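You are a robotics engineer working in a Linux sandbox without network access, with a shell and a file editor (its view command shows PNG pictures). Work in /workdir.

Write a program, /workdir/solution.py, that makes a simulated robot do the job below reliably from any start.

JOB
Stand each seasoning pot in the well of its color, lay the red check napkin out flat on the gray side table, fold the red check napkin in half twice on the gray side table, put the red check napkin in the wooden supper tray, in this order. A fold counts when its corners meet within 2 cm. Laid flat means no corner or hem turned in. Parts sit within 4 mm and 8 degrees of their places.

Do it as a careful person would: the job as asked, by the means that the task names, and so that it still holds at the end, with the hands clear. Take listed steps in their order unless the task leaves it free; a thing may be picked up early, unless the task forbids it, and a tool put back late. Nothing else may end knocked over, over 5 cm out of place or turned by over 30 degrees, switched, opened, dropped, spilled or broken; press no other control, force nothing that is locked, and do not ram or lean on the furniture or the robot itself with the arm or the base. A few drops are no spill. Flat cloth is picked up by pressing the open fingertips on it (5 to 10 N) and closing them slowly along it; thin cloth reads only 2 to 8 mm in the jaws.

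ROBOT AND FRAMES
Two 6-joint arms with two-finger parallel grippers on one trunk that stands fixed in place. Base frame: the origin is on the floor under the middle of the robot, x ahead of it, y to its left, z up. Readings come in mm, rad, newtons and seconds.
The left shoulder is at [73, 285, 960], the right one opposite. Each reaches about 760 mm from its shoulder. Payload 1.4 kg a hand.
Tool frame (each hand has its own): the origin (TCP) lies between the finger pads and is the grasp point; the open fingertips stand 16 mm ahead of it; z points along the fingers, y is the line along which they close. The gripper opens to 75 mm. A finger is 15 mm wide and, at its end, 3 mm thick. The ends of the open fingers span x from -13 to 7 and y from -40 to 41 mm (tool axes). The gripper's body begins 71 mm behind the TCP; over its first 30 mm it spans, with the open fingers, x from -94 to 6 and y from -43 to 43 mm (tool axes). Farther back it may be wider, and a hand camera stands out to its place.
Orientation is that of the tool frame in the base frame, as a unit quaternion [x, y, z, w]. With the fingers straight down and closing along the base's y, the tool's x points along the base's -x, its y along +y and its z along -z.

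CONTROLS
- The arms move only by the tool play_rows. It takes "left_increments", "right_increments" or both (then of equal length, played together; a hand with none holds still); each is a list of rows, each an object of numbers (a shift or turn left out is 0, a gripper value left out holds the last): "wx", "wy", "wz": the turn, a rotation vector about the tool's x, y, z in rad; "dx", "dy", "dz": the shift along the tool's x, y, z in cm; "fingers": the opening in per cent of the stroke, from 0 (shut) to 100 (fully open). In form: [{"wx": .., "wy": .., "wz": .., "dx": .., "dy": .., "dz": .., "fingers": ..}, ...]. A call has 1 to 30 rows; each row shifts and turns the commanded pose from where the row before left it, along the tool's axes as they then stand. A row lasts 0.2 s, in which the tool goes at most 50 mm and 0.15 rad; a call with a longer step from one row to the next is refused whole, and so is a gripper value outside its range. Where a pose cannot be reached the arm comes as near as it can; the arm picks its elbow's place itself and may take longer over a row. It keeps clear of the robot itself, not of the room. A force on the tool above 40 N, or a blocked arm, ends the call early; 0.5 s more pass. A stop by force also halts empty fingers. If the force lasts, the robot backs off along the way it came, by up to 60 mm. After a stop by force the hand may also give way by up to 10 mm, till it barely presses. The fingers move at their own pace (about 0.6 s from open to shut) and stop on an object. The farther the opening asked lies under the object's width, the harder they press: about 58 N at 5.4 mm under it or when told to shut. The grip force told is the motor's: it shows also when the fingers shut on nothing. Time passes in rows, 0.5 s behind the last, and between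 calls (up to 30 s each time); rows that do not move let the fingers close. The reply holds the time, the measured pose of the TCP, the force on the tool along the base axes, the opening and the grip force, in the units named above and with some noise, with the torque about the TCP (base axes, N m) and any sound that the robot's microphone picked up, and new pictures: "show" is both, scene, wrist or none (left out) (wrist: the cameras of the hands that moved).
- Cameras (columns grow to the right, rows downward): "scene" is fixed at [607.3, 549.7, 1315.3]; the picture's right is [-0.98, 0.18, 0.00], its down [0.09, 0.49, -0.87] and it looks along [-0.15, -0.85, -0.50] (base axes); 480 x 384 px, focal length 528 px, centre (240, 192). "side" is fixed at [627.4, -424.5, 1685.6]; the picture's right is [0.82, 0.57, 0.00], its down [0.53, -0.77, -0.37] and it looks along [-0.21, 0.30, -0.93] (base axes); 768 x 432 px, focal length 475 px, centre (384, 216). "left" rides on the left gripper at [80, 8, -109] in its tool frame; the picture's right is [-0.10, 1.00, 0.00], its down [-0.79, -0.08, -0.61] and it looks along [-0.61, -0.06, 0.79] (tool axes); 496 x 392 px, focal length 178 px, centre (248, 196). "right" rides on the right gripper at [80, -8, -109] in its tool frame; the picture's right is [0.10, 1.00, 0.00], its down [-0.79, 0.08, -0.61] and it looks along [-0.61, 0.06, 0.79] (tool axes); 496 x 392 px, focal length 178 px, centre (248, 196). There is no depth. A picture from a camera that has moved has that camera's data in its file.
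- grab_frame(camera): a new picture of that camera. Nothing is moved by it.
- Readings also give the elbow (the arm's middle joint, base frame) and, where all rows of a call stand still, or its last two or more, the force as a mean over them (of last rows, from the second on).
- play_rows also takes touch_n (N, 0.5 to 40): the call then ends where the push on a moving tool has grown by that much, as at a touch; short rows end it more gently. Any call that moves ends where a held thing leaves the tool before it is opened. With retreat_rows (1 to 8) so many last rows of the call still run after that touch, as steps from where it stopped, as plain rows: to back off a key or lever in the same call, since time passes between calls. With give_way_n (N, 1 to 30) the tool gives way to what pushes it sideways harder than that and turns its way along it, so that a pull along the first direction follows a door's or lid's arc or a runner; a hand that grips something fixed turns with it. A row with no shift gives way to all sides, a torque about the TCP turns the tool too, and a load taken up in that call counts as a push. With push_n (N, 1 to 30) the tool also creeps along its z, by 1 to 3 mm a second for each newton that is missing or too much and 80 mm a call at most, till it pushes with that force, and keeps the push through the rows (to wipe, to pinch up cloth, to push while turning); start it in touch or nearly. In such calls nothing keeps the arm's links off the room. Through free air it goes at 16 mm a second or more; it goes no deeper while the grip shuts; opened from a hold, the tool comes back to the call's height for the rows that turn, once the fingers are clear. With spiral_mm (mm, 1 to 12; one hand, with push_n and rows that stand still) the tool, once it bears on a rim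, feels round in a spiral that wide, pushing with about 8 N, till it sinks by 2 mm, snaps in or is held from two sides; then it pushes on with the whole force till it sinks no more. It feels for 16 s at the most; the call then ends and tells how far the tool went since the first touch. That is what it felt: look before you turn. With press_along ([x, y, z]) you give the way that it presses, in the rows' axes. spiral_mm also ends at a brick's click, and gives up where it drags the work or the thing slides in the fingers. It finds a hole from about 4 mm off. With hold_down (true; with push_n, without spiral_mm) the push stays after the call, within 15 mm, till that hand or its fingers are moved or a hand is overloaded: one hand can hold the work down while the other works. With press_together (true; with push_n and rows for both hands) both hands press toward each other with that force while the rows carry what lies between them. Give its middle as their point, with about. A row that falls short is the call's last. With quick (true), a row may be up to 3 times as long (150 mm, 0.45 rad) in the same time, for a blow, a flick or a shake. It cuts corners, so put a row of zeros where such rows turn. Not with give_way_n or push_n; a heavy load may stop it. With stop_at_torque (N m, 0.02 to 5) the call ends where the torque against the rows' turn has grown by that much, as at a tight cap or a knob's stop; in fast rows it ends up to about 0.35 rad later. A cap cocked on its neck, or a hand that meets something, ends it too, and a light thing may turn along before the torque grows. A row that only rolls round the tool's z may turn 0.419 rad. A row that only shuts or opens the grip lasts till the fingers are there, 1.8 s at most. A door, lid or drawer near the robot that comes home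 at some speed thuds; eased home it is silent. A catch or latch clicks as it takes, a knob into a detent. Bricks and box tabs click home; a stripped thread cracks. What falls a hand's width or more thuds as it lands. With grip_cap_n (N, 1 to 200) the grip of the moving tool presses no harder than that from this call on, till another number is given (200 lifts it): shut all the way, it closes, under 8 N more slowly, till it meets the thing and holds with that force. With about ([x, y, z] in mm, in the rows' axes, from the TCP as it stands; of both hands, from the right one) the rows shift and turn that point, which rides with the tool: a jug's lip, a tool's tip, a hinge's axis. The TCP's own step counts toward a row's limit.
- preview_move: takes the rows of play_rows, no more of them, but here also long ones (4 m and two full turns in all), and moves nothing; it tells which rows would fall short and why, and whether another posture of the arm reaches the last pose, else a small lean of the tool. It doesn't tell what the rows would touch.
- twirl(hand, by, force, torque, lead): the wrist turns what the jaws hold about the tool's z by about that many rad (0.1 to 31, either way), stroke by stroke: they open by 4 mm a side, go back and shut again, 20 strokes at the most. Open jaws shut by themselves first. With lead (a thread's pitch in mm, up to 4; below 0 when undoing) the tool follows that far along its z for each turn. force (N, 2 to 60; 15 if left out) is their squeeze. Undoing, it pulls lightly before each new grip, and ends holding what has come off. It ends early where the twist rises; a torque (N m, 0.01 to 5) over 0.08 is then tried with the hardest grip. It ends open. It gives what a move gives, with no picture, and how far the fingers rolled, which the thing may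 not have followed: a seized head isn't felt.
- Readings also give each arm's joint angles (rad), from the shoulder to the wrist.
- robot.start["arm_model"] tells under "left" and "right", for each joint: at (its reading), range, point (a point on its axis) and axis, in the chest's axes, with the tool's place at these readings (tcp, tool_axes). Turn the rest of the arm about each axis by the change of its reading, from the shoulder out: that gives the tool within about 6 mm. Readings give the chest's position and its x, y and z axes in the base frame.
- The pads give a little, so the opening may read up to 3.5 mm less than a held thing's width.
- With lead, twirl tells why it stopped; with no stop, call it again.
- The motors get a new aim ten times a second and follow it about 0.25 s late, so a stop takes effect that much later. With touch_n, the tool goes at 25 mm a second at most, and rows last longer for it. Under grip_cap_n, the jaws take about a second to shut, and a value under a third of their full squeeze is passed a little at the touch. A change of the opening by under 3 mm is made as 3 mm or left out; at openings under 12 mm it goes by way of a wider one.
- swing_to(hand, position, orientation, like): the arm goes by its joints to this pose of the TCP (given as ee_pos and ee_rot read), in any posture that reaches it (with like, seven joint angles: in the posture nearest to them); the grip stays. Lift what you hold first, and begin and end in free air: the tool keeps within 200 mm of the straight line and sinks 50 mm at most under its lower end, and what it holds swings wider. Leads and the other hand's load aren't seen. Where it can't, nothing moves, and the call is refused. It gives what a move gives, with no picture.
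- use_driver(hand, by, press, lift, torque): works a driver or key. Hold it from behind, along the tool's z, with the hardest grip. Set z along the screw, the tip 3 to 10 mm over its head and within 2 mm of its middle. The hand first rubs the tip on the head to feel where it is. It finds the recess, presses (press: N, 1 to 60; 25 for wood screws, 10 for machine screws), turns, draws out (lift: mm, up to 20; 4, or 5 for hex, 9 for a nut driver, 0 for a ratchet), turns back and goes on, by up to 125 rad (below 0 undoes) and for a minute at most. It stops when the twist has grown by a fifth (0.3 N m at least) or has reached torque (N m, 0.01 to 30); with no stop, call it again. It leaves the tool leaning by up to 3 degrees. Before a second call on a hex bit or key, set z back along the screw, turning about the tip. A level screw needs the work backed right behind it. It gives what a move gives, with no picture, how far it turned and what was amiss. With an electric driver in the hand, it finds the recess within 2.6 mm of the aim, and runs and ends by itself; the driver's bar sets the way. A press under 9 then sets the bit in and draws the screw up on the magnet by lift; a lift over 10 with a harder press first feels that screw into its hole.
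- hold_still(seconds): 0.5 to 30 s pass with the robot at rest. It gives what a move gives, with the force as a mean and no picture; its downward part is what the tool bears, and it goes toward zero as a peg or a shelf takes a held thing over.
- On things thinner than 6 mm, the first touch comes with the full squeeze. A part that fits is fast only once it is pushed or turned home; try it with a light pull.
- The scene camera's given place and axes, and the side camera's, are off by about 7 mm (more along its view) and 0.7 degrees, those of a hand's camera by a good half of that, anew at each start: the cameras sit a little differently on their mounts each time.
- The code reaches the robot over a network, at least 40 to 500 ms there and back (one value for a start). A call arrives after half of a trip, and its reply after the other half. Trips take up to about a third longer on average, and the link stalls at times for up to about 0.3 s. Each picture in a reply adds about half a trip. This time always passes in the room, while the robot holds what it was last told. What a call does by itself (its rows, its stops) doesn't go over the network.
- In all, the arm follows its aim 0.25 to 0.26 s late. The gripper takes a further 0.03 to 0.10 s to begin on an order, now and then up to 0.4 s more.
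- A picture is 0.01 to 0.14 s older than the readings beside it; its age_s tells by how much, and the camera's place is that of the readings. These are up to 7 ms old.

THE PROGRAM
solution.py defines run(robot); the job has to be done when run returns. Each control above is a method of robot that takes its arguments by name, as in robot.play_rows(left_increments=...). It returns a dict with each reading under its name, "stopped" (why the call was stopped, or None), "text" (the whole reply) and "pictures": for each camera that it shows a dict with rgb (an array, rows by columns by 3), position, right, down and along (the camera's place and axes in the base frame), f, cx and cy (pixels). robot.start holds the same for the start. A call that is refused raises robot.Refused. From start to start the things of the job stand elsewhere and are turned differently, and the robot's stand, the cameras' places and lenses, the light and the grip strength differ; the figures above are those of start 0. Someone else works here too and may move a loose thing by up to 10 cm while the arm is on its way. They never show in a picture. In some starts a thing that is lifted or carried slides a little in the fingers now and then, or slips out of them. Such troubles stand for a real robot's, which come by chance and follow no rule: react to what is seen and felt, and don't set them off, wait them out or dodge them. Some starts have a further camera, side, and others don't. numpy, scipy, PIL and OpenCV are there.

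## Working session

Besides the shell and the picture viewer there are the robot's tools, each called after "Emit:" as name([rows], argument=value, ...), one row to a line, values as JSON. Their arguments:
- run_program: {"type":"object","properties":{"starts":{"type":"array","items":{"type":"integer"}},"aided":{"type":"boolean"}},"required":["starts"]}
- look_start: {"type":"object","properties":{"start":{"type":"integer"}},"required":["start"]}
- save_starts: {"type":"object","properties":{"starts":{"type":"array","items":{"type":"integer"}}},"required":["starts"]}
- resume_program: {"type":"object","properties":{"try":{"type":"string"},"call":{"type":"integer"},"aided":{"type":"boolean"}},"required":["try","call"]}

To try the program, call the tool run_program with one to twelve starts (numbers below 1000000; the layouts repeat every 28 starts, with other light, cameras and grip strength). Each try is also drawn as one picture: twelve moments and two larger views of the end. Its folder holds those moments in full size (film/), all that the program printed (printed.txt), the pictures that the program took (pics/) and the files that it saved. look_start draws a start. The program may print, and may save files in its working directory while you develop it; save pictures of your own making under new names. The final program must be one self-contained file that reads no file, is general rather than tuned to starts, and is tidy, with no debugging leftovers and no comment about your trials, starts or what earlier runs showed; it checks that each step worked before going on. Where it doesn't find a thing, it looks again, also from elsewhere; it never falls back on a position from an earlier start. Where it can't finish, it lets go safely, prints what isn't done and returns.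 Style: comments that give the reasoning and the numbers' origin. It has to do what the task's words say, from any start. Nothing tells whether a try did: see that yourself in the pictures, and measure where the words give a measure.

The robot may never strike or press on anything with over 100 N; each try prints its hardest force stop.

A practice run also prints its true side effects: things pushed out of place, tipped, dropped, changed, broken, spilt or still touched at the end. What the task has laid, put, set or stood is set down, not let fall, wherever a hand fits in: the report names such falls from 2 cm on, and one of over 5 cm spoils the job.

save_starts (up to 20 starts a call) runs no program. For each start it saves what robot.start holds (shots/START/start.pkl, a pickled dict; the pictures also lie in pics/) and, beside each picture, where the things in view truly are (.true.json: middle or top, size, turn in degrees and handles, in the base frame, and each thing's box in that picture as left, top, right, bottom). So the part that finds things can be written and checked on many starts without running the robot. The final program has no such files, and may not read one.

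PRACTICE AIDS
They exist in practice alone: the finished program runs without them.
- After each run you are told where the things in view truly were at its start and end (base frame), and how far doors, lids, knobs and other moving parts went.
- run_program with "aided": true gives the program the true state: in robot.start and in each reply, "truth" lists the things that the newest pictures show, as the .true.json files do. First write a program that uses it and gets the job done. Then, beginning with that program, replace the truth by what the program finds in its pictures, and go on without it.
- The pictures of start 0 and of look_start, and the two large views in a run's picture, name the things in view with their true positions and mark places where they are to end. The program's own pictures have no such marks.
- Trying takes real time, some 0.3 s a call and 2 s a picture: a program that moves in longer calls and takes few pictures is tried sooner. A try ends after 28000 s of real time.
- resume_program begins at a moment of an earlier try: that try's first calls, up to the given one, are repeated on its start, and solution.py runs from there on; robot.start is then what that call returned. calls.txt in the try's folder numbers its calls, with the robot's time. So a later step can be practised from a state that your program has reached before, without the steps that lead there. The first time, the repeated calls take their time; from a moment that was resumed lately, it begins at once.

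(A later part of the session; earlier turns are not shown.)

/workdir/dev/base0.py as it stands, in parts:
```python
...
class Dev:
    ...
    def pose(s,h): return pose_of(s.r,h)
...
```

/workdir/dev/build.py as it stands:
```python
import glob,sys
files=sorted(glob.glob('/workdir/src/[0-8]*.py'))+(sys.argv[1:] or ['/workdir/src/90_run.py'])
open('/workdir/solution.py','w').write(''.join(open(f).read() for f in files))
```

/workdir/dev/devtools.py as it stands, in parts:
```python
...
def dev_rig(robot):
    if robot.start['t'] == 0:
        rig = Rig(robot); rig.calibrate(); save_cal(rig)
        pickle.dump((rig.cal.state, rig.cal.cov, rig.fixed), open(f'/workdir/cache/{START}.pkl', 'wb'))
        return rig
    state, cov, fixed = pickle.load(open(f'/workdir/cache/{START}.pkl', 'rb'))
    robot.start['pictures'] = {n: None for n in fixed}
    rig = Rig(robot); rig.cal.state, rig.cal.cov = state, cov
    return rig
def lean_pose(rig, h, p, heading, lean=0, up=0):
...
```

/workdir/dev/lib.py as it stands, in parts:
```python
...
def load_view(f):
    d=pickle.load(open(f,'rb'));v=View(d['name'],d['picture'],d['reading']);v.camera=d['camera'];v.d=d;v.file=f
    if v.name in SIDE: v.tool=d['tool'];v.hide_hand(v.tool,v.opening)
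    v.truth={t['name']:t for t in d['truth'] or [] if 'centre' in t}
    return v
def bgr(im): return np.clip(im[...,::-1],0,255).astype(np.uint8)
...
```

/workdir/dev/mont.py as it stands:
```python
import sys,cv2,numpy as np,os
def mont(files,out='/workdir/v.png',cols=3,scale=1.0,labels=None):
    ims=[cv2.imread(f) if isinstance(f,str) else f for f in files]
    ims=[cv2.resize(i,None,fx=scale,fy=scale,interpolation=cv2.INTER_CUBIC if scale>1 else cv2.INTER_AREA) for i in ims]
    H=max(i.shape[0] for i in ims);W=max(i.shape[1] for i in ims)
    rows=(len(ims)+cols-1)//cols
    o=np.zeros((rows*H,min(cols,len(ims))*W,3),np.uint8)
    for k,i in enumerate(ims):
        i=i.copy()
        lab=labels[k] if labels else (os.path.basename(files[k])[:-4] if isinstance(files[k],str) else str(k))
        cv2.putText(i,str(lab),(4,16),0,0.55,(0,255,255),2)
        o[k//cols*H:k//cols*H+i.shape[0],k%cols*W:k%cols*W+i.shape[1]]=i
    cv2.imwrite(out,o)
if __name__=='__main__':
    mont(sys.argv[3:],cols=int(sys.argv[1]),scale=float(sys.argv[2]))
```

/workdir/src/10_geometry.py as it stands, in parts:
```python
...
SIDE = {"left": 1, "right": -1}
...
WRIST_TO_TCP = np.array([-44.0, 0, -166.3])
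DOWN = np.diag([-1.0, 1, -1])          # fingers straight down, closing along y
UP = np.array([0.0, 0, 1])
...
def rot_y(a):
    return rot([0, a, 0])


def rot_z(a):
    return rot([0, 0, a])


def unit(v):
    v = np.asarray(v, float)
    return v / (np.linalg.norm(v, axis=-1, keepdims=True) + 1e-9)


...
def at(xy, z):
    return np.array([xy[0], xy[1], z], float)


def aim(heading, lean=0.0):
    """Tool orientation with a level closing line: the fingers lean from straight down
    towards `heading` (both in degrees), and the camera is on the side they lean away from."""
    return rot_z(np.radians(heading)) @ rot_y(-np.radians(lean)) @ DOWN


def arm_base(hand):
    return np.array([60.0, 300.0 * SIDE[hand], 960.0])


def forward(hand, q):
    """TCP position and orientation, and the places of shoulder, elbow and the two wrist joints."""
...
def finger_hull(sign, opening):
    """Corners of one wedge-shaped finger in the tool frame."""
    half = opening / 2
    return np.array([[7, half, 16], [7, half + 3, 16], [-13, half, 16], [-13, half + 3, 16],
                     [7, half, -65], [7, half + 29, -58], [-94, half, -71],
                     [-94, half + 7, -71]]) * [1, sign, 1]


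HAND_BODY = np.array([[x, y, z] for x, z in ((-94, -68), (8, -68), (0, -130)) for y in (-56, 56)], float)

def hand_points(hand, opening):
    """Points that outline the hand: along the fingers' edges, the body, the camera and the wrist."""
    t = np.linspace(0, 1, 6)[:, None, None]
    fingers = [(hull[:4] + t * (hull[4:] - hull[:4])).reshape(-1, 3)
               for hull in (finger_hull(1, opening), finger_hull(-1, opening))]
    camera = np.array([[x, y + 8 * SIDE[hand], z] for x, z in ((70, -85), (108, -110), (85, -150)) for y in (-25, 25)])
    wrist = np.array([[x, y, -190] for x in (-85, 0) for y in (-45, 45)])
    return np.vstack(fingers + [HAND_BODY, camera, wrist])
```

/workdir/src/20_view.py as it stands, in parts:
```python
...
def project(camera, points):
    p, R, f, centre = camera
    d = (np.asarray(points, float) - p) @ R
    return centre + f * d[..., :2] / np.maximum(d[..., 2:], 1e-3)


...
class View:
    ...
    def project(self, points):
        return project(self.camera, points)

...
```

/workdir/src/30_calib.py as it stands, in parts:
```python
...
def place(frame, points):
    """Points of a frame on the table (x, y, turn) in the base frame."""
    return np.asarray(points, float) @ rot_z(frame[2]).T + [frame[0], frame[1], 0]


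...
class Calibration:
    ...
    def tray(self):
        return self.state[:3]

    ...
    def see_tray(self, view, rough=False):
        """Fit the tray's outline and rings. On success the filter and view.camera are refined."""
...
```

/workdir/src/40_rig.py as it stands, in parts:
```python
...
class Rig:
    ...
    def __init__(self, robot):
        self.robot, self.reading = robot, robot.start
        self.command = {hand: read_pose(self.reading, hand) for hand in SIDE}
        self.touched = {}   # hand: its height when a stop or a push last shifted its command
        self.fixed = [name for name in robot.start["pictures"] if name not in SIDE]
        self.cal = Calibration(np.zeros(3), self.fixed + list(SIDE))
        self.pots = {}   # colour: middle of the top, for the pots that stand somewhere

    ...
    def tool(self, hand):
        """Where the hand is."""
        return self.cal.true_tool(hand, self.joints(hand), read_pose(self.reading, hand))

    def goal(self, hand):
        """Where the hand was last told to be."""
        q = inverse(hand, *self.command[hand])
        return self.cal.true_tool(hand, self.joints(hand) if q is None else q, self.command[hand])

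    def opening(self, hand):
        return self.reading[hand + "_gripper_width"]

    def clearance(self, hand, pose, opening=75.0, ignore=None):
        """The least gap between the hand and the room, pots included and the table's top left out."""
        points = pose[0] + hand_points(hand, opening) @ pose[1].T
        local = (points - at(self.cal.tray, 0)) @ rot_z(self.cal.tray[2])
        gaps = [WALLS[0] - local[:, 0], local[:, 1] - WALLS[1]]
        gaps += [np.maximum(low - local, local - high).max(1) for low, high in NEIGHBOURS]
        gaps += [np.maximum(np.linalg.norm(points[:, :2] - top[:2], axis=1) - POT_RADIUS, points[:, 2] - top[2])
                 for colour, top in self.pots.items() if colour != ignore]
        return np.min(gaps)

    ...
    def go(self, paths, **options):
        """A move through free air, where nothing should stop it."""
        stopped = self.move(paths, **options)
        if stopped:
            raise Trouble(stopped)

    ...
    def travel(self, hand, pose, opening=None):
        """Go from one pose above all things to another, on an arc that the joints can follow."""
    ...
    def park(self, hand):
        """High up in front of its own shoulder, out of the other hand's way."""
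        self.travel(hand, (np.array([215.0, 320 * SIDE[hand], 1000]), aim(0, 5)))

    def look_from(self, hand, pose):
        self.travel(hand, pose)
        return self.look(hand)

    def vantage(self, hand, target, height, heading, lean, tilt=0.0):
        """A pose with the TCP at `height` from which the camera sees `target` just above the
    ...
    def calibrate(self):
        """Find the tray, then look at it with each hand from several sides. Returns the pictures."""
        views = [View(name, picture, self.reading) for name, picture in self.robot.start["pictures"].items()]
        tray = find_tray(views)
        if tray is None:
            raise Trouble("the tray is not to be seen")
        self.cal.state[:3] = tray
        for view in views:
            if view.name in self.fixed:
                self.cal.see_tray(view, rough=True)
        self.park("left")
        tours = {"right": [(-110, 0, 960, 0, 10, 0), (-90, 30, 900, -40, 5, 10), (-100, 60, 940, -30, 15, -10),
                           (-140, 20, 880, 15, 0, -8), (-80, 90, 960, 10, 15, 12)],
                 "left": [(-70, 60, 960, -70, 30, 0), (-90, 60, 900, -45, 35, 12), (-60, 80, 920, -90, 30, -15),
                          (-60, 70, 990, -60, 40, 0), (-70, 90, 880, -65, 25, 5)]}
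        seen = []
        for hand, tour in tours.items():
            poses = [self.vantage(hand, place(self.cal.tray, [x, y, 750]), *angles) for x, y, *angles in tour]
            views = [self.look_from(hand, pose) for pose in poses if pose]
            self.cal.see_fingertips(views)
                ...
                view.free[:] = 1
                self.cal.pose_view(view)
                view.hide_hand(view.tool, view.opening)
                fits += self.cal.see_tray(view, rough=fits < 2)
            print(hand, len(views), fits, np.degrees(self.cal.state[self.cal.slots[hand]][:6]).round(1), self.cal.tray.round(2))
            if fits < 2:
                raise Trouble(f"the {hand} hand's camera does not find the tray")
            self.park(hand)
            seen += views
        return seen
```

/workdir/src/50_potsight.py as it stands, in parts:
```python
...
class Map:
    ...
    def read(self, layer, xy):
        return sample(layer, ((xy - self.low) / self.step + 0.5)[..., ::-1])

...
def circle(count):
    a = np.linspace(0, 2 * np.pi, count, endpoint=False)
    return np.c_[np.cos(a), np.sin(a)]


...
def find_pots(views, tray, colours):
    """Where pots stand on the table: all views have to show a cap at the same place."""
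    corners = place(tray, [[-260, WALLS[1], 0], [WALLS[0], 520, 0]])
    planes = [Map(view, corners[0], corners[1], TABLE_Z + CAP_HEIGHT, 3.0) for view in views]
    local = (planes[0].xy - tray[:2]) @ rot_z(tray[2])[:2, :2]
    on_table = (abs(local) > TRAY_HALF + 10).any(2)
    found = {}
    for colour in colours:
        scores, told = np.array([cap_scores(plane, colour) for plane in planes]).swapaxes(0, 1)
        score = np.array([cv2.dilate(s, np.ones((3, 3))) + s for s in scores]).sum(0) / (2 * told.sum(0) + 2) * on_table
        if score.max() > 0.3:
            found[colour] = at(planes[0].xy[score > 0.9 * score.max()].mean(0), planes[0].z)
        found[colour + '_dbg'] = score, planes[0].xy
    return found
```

View /workdir/runs/013_start27/film.png

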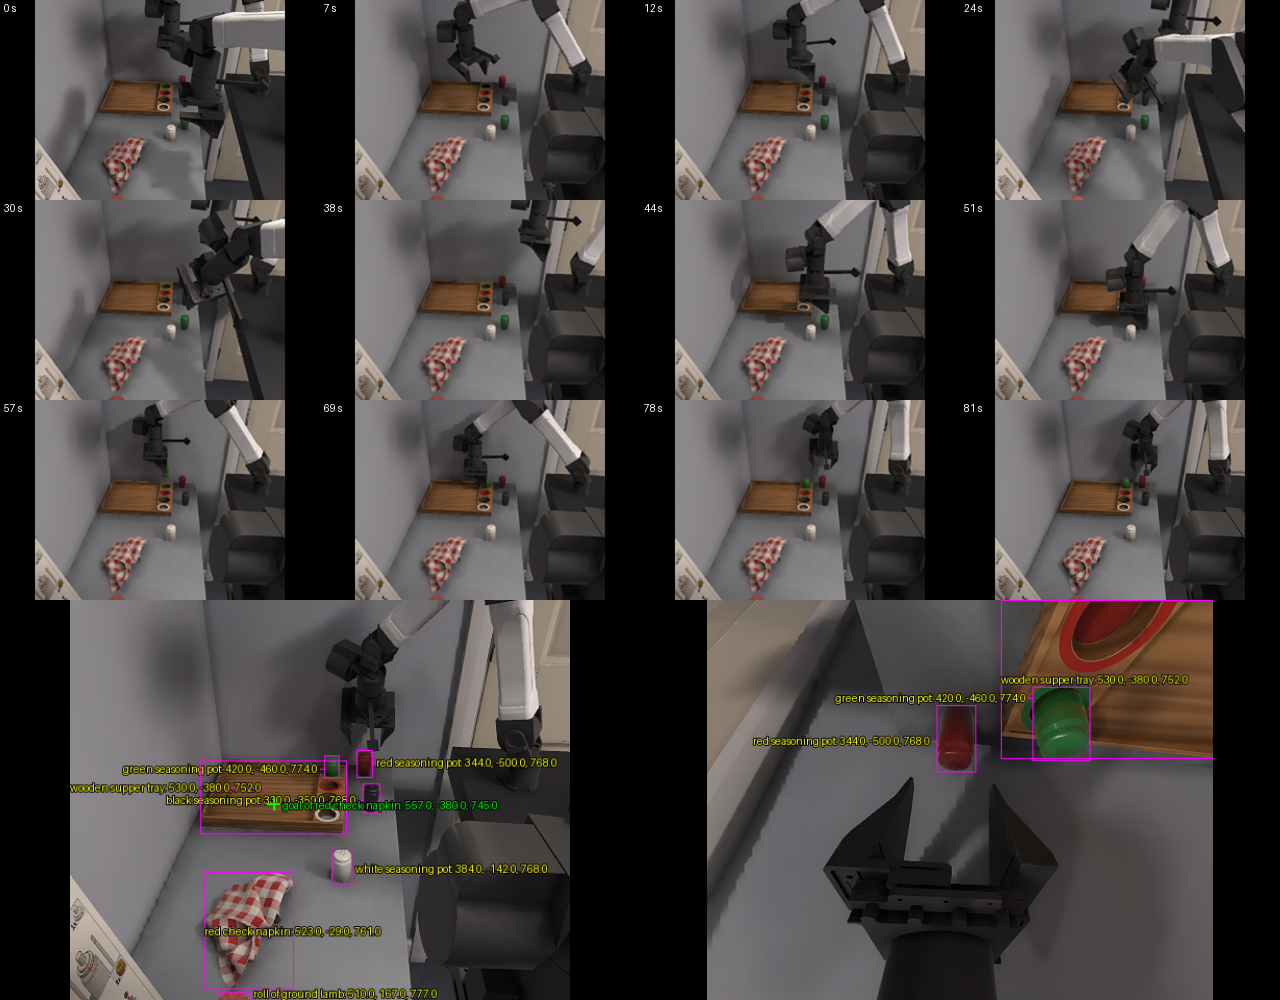

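```bash
cd /workdir && cat > dev/e4.py <<'E'
def probe(rig, h, tag):
    p, R = rig.goal(h); p0 = rig.tool(h)[0] - p
    for i in range(30):
        p = p + [0, -3, 0]; rig.go({h: [(p, R)]}, step=5)
        lag = rig.tool(h)[0] - p
        if lag[1] > 8: break
    t, Rt = rig.tool(h); pts = t + hand_points(h, rig.opening(h)) @ Rt.T
    i = pts[:, 1].argmin()
    print(tag, 'tcp', t, 'lag', lag, 'F', rig.reading[h + '_ft_force'], 'M', rig.reading[h + '_moment'] , 'hull y', round(pts[i, 1] - rig.cal.tray[1], 1), hand_points(h, rig.opening(h))[i])
    rig.go({h: [(p + [0, 60, 0], R)]}, step=10)
def run(robot):
    rig = dev_rig(robot); h = 'right'; print(rig.cal.tray, rig.tool(h)[0])
    probe(rig, h, 'as is')
    for tag, p, R, o in (('h-90 l32 z830', [347, -470, 830], aim(-90, 32), 50), ('h0 75', [370, -450, 870], aim(0, 0), 75), ('h0 42', [370, -460, 870], aim(0, 0), 42), ('h-90 l0', [370, -410, 870], aim(-90, 0), 42),
                   ('h-90 l70', [370, -500, 900], aim(-90, 70), 42), ('h-45 l20', [370, -440, 870], aim(-45, 20), 42), ('h-90 l42', [370, -480, 870], aim(-90, 42), 50)):
        try:
            rig.travel(h, (np.array([370., -400, 890]), R), opening=o); rig.go({h: [(np.array(p, float), R)]}, step=15); probe(rig, h, tag)
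        except Trouble as e: print(tag, e)
E
python3 dev/build.py dev/devtools.py dev/e4.py; cp runs/013_start27/cal.pkl cache/27.pkl
```

```text
(no output)
```

Emit:
resume_program(try="013_start27", call=62, aided=true)

```text
start 27: the program ran to its end; ended at 239 s after 128 calls; force stops 0; side effects: none; picture: runs/014_start27/film.png
truly, at the start (base frame, mm): white seasoning pot middle [384.0, -142.0, 768.0], turned 171.0 degrees; black seasoning pot middle [330.0, -359.0, 768.0], turned 146.0 degrees; red seasoning pot middle [344.0, -500.0, 768.0], turned 44.0 degrees; green seasoning pot middle [335.0, -204.0, 768.0], turned -144.0 degrees; red check napkin middle [523.0, -29.0, 761.0], its own corners [[479.0, -21.0, 743.0], [506.0, -101.0, 741.0], [567.0, -91.0, 757.0], [534.0, 101.0, 744.0]], 20% lying open; gray side table top [485.0, 65.0, 740.0], turned -90.0 degrees; wooden supper tray top [557.0, -380.0, 745.0], turned -90.0 degrees; wooden supper tray middle [530.0, -380.0, 752.0], turned -90.0 degrees; piston ring middle [420.0, 170.0, 744.0], turned -90.0 degrees; roll of ground lamb middle [510.0, 167.0, 777.0], turned -90.0 degrees; hand wheel middle [347.0, 285.0, 747.0], turned -90.0 degrees; piston middle [425.0, 255.0, 757.0], turned -90.0 degrees; small ceramic coaster middle [510.0, 167.0, 743.0], turned 0.0 degrees; stuffer barrel middle [510.0, 249.0, 782.0], turned -90.0 degrees; stuffing nozzle middle [350.0, 382.0, 750.0], turned 0.0 degrees
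truly, at the end (base frame, mm): white seasoning pot middle [384.0, -142.0, 768.0], turned 171.0 degrees; black seasoning pot middle [330.0, -359.0, 768.0], turned 146.0 degrees; red seasoning pot middle [344.0, -500.0, 768.0], turned 44.0 degrees; green seasoning pot middle [420.0, -460.0, 774.0], turned -144.0 degrees; red check napkin middle [523.0, -29.0, 761.0], its own corners [[479.0, -21.0, 743.0], [506.0, -101.0, 741.0], [567.0, -91.0, 757.0], [534.0, 101.0, 744.0]], 20% lying open; gray side table top [485.0, 65.0, 740.0], turned -90.0 degrees; wooden supper tray top [557.0, -380.0, 745.0], turned -90.0 degrees; wooden supper tray middle [530.0, -380.0, 752.0], turned -90.0 degrees; hand wheel middle [347.0, 285.0, 747.0], turned -90.0 degrees; stuffing nozzle middle [350.0, 382.0, 750.0], turned 0.0 degrees; spindle holder middle [355.0, 490.0, 755.0], turned -90.0 degrees; piston middle [425.0, 255.0, 757.0], turned -90.0 degrees; piston ring middle [420.0, 170.0, 744.0], turned -90.0 degrees; stuffer base middle [473.0, 385.0, 820.0], turned -90.0 degrees; stuffer barrel middle [510.0, 249.0, 782.0], turned -90.0 degrees; roll of ground lamb middle [510.0, 167.0, 777.0], turned -90.0 degrees
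[ 533.6 -381.6   -0. ] [ 346.3 -495.2  856.7]
as is tcp [ 345.5 -497.1  856.4] lag [-0.8 10.1 -0.2] F [3.1, 24.3, 9.8] M [-2.81, 0.94, -0.89] hull y -165.1 [-94.  56. -68.]
h-90 l32 z830 tcp [ 341.1 -501.2  830.1] lag [-5.9 10.8  0.1] F [2.1, 28.1, 11.5] M [-3.34, 0.5, -0.54] hull y -165.7 [-94.  56. -68.]
h0 75 tcp [ 359.3 -490.5  874.3] lag [-10.7  10.5   4.3] F [-3.4, 13.3, 2.0] M [0.13, 0.31, -0.02] hull y -175.1 [  7.  -66.4 -58. ]
h0 42 tcp [ 359.3 -490.   874.7] lag [-10.7   9.    4.7] F [-4.2, 11.4, 2.0] M [0.14, 0.29, -0.01] hull y -164.1 [  8. -56. -68.]
h-90 l0 tcp [ 359.8 -439.1  870.3] lag [-10.2   9.9   0.3] F [-2.3, 10.7, 2.9] M [0.15, 0.24, -0.02] hull y -151.3 [-94. -56. -68.]
h-90 l70 tcp [ 364.3 -536.7  897.2] lag [-5.7  8.3 -2.8] F [-2.3, 32.1, 12.3] M [-0.37, 0.2, -0.84] hull y -174.6 [-13.  -24.5  16. ]
h-45 l20 tcp [ 363.1 -472.2  868.5] lag [-6.9  9.7 -1.5] F [-2.8, 13.9, 6.4] M [-1.66, -0.33, 0.1] hull y -177.7 [-94. -56. -68.]
h-90 l42 tcp [ 362.7 -519.5  867.8] lag [-7.3  8.5 -2.2] F [0.4, 26.7, 7.0] M [-3.06, 0.23, -0.64] hull y -162.9 [-94.  56. -68.]
```

```bash
cd /workdir && cat > dev/t13.py <<'E'
from lib import *
ims=[]
for f in sorted(glob.glob('runs/01[0-2]*/views/*scene.pkl'))[:12:2]:
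    v=load_view(f);im=bgr(v.image*2.2).copy();im=cv2.resize(im,None,fx=1.3,fy=1.3)
    for h in SIDE:
        q=np.delete(v.d['reading'][h+'_joint angles'],2);p,R,J=forward(h,q)
        R4=rot_z(-SIDE[h]*q[0])@rot_y(q[1]+q[2]+q[3]-np.pi)
        P=J[3]+np.array([[x,y,z] for x in (40,95) for y in (-30,30) for z in (-30,30)])@R4.T
        for u in v.project(P)*1.3: cv2.circle(im,tuple(u.astype(int)),2,(0,255,0),-1)
        for u in v.project(J)*1.3: cv2.circle(im,tuple(u.astype(int)),3,(0,0,255),-1)
        tp,tR=v.d['tools'][h]
        for u in v.project(tp+hand_points(h,v.d['reading'][h+'_gripper_width'])@tR.T)*1.3: cv2.circle(im,tuple(u.astype(int)),1,(255,255,0),-1)
    ims.append(im)
mont(ims,cols=3)
E
python3 dev/t13.py
```

```text
(no output)
```

View /workdir/v.png

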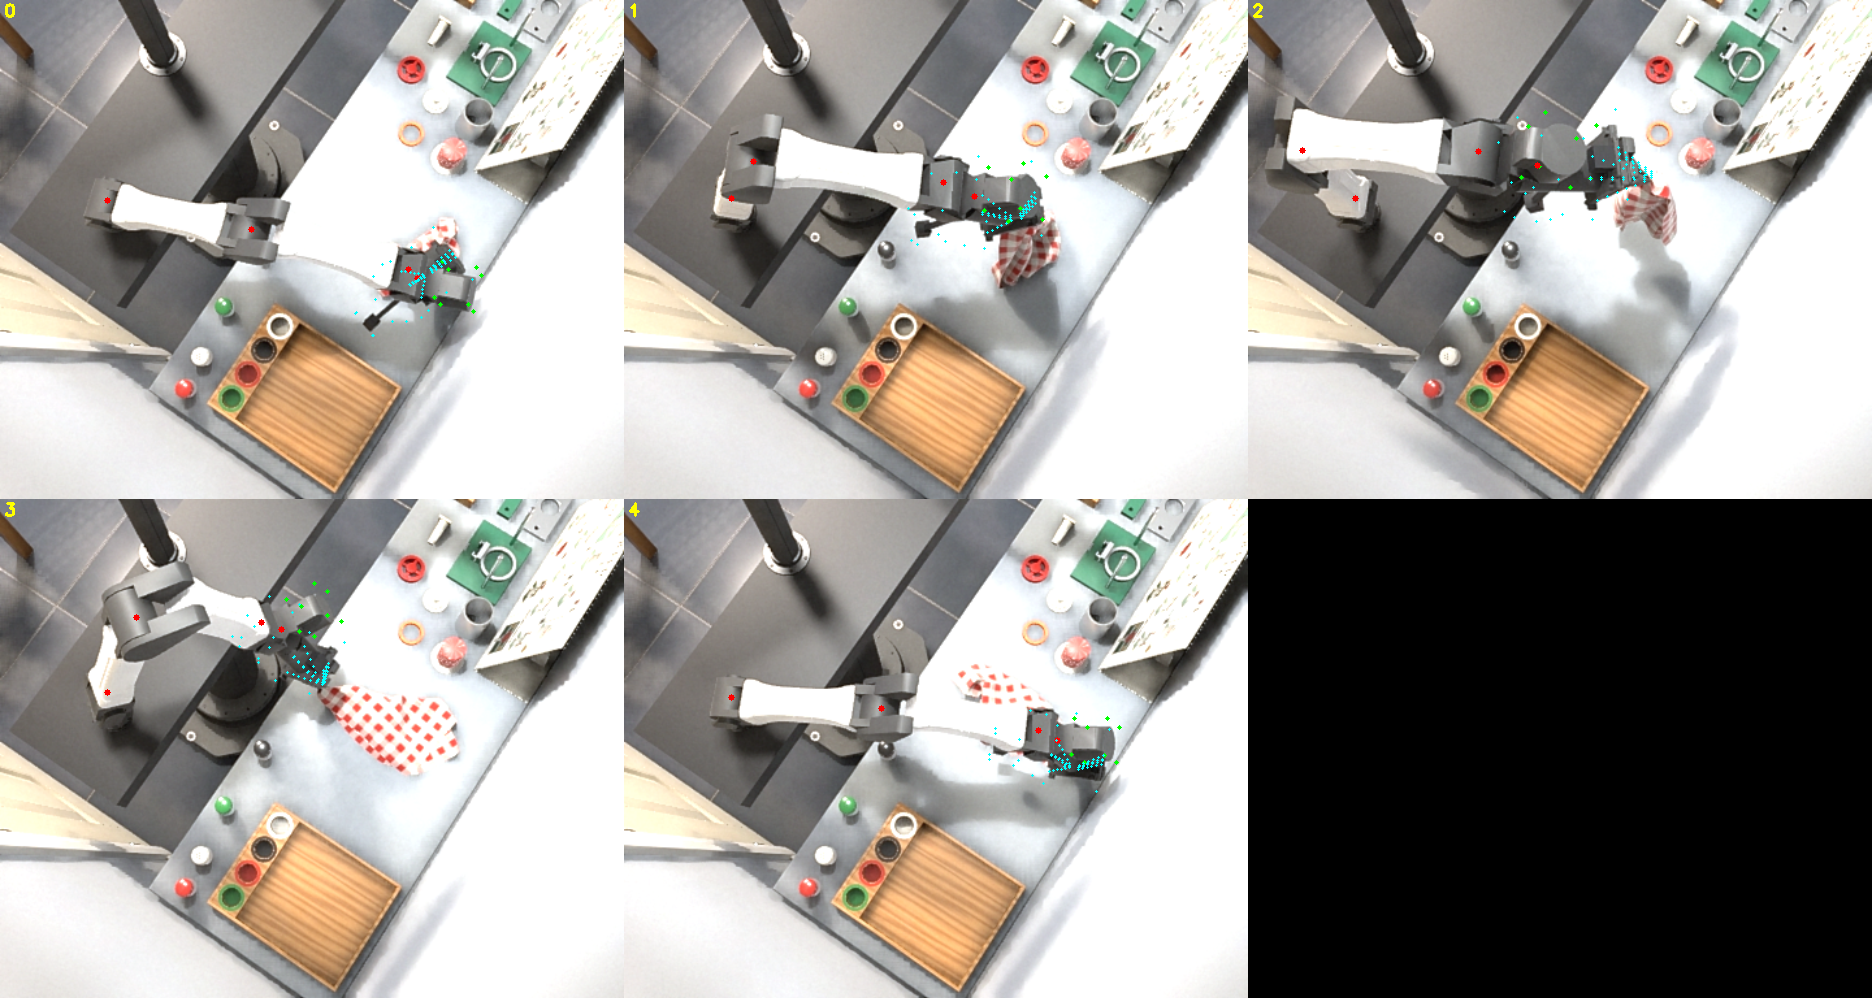

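```bash
cd /workdir && python3 - <<'E'
import re
s=open('src/10_geometry.py').read()
a=s.index('def hand_points');
s=s[:a]+'''def hand_points(hand, pose, opening):
    """Points in the base frame that outline the fingers, the body, the camera and the wrist."""
    t = np.linspace(0, 1, 9)[:, None, None]
    fingers = [(hull[:4] + t * (hull[4:] - hull[:4])).reshape(-1, 3)
               for hull in (finger_hull(1, opening), finger_hull(-1, opening))]
    rail = [[-96, y, -54] for y in (-45, -15, 15, 45)]
    camera = [[x, y + 8 * SIDE[hand], z] for x, z in ((70, -85), (108, -110), (85, -150)) for y in (-25, 0, 25)]
    points = pose[0] + np.vstack(fingers + [HAND_BODY, rail, camera]) @ pose[1].T
    # A motor stands out from the wrist by 95 mm, away from the shoulder.
    wrist = pose[0] - pose[1] @ DOWN @ WRIST_TO_TCP
    out = unit(at(wrist - arm_base(hand), 0))
    motor = [wrist + x * out + y * np.cross(UP, out) for x, y in ((95, -30), (95, 30), (0, -45), (0, 45))]
    return np.vstack([points, motor])
'''
open('src/10_geometry.py','w').write(s)
s=open('src/40_rig.py').read()
s=s.replace("points = pose[0] + hand_points(hand, opening) @ pose[1].T\n        local = (points - at(self.cal.tray, 0)) @ rot_z(self.cal.tray[2])","points = hand_points(hand, pose, opening)\n        local = (points - at(self.room, 0)) @ rot_z(self.room[2])")
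s=s.replace("        self.pots = {}","        self.room = None   # the tray's frame at the start, which tells where the walls are\n        self.pots = {}")
s=s.replace('''                self.cal.see_tray(view, rough=True)
        self.park("left")''','''                self.cal.see_tray(view, rough=True)
        self.room = self.cal.tray.copy()
        self.park("left")''')
s=s.replace('''            seen += views
        return seen''','''            seen += views
        self.room = self.cal.tray.copy()
        return seen''')
s=re.sub(r"            print\(hand, len\(views\).*\n","",s)
open('src/40_rig.py','w').write(s)
s=open('src/50_potsight.py').read()
s=s.replace("score = np.array([cv2.dilate(s, np.ones((3, 3))) + s for s in scores]).sum(0) / (2 * told.sum(0) + 2) * on_table","near = np.array([cv2.dilate(s, np.ones((3, 3))) for s in scores]) * told\n        score = (scores + near).sum(0) / (2 * told.sum(0) + 2) * on_table")
open('src/50_potsight.py','w').write(s)
s=open('dev/devtools.py').read()
s=s.replace("rig.cal.state, rig.cal.cov = state, cov\n","rig.cal.state, rig.cal.cov = state, cov; rig.room = rig.cal.tray.copy()\n")
open('dev/devtools.py','w').write(s)
E
python3 dev/t11.py 2>&1 | cut -c1-330 | head -60
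```

```text
013_start10 green [ 5.34 -2.31] peak 0.83 other 0.37 | 013_start10 red [1.28 1.28] peak 0.75 other 0.34 | 013_start10 black [ 4.89 -5.08] peak 0.80 other 0.63 | 013_start10 white [ 2.55 -2.76] peak 0.83 other 0.70 | 1.0
013_start10 green [ 4.65 -1.42] peak 0.91 other 0.30 | 013_start10 red [0.9  3.28] peak 0.87 other 0.49 | 013_start10 black [313.05 386.58] peak 0.63 other 0.63 | 013_start10 white [41.44 86.66] peak 0.70 other 0.65 | 1.8
011_right.pkl 75.1 ['green d64 [-0.1  0.1]', 'black d98 None']
012_right.pkl 50.0 ['green d29 [-0.7 -0.9]', 'black d80 None']
013_right.pkl 50.0 ['green d11 [-2.  -0.8]', 'black d78 [0.5 2.3]']
014_right.pkl 32.9 ['green d12 None', 'black d79 [0.6 2.4]']
015_right.pkl 32.8 ['green d11 None']
016_right.pkl 32.8 ['green d9 None']
017_right.pkl 32.8 ['green d10 None']
018_right.pkl 32.8 ['green d12 None', 'white d98 None']
019_right.pkl 41.8 ['green d54 [-0.7 -6.4]']
020_right.pkl 74.9 ['red d63 [ 0.6 -6.7]', 'white d89 [ 1.3 -7.2]']
021_right.pkl 53.3 ['red d30 [ 0.8 -6.6]', 'white d71 [ 1.3 -7.4]']
022_right.pkl 49.9 ['red d11 None', 'white d67 None']
023_right.pkl 32.9 ['red d12 None', 'white d67 None']
024_right.pkl 32.9 ['red d11 None', 'white d92 [ 2.3 -5.8]']
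025_right.pkl 32.9 ['green d78 [ 4.9 -3.5]', 'red d14 None']
026_right.pkl 32.9 ['green d51 None', 'red d15 None', 'white d97 [ 1.8 -4.3]']
027_right.pkl 32.9 ['green d50 None', 'red d16 None', 'white d87 None']
028_right.pkl 41.9 ['green d73 [ 3.  -2.5]', 'red d56 [ 2.4 -3.9]']
029_right.pkl 74.9 ['black d64 [-1.3 -1.6]']
030_right.pkl 52.0 ['black d29 None']
031_right.pkl 50.9 ['black d10 [-2.1 -4.1]']
032_right.pkl 32.9 ['black d12 None']
033_right.pkl 32.9 ['black d11 None']
034_right.pkl 32.9 ['red d79 [ 0.2 -3.6]', 'black d12 None']
035_right.pkl 32.9 ['red d52 [-0.  -4.1]', 'black d11 None']
036_right.pkl 32.9 ['red d50 [-0.8 -4.9]', 'black d13 None']
037_right.pkl 41.9 ['red d74 [ 0.3 -3.7]', 'black d56 [ 0.7 -5.5]']
038_right.pkl 74.9 ['white d61 [ 1.7 -4.6]']
039_right.pkl 51.7 ['green d96 None', 'red d95 [-1.1 -4. ]', 'white d26 [ 1.5 -5.8]']
040_right.pkl 51.5 ['green d96 None', 'red d95 None', 'white d10 [ 0.9 -6.7]']
041_right.pkl 32.9 ['green d96 None', 'red d95 None', 'white d13 None']
042_right.pkl 32.9 ['white d12 None']
043_right.pkl 32.9 ['black d76 [ 0.4 -3.4]', 'white d12 None']
044_right.pkl 32.9 ['black d52 [-0.5 -3. ]', 'white d12 None']
045_right.pkl 32.9 ['black d52 [-1.8 -3.3]', 'white d13 None']
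046_right.pkl 41.9 ['black d74 [ 0.1 -2.6]', 'white d54 [ 1.7 -2.8]']
013_start27 green [ 4.36 -0.39] peak 0.80 other 0.29 | 013_start27 red [1.1  3.37] peak 0.83 other 0.68 | 013_start27 black [214.33 307.95] peak 0.75 other 0.75 | 013_start27 white [3.24 1.81] peak 0.80 other 0.71 | 0.9
013_start27 green [4.14 0.19] peak 0.90 other 0.29 | 013_start27 red [1.93 5.54] peak 0.86 other 0.59 | 013_start27 black [308.83 483.64] peak 0.69 other 0.69 | 013_start27 white [3.12 1.58] peak 0.90 other 0.62 | 1.5
011_right.pkl 75.0 ['green d61 [-1.1  2.2]', 'white d100 None']
012_right.pkl 50.0 ['green d28 [-1.6  0.7]', 'white d84 None']
013_right.pkl 50.0 ['green d11 [-3.7  1.8]', 'white d79 None']
014_right.pkl 32.8 ['green d12 None', 'white d80 None']
015_right.pkl 32.8 ['green d12 None']
016_right.pkl 32.8 ['green d11 None']
017_right.pkl 32.8 ['green d10 None', 'red d87 [0.3 0.2]']
018_right.pkl 32.8 ['green d11 None', 'red d84 [0.2 0.7]']
019_right.pkl 41.8 ['green d55 [-0.9 -2.9]']
020_right.pkl 74.8 ['green d99 [-0.9 -6.8]', 'red d62 [-0.6 -4.4]']
```

```bash
cd /workdir && cat > dev/e5.py <<'E'
def run(robot):
    rig = dev_rig(robot); h = 'right'
    for x, y, heading in ((-200, -50, -15), (-190, 90, 0), (-180, 230, 15), (-150, 370, 35), (-30, 340, 30), (-40, 210, 15)):
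        pose = rig.vantage(h, place(rig.cal.tray, [x, y, 795]), 930, heading, 5)
        if pose: rig.look_from(h, pose)
        else: print('no pose', x, y)
    rig.park(h)
    print(rig.cal.tray, rig.reading['t'])
E
python3 dev/build.py dev/devtools.py dev/e5.py
```

```text
(no output)
```

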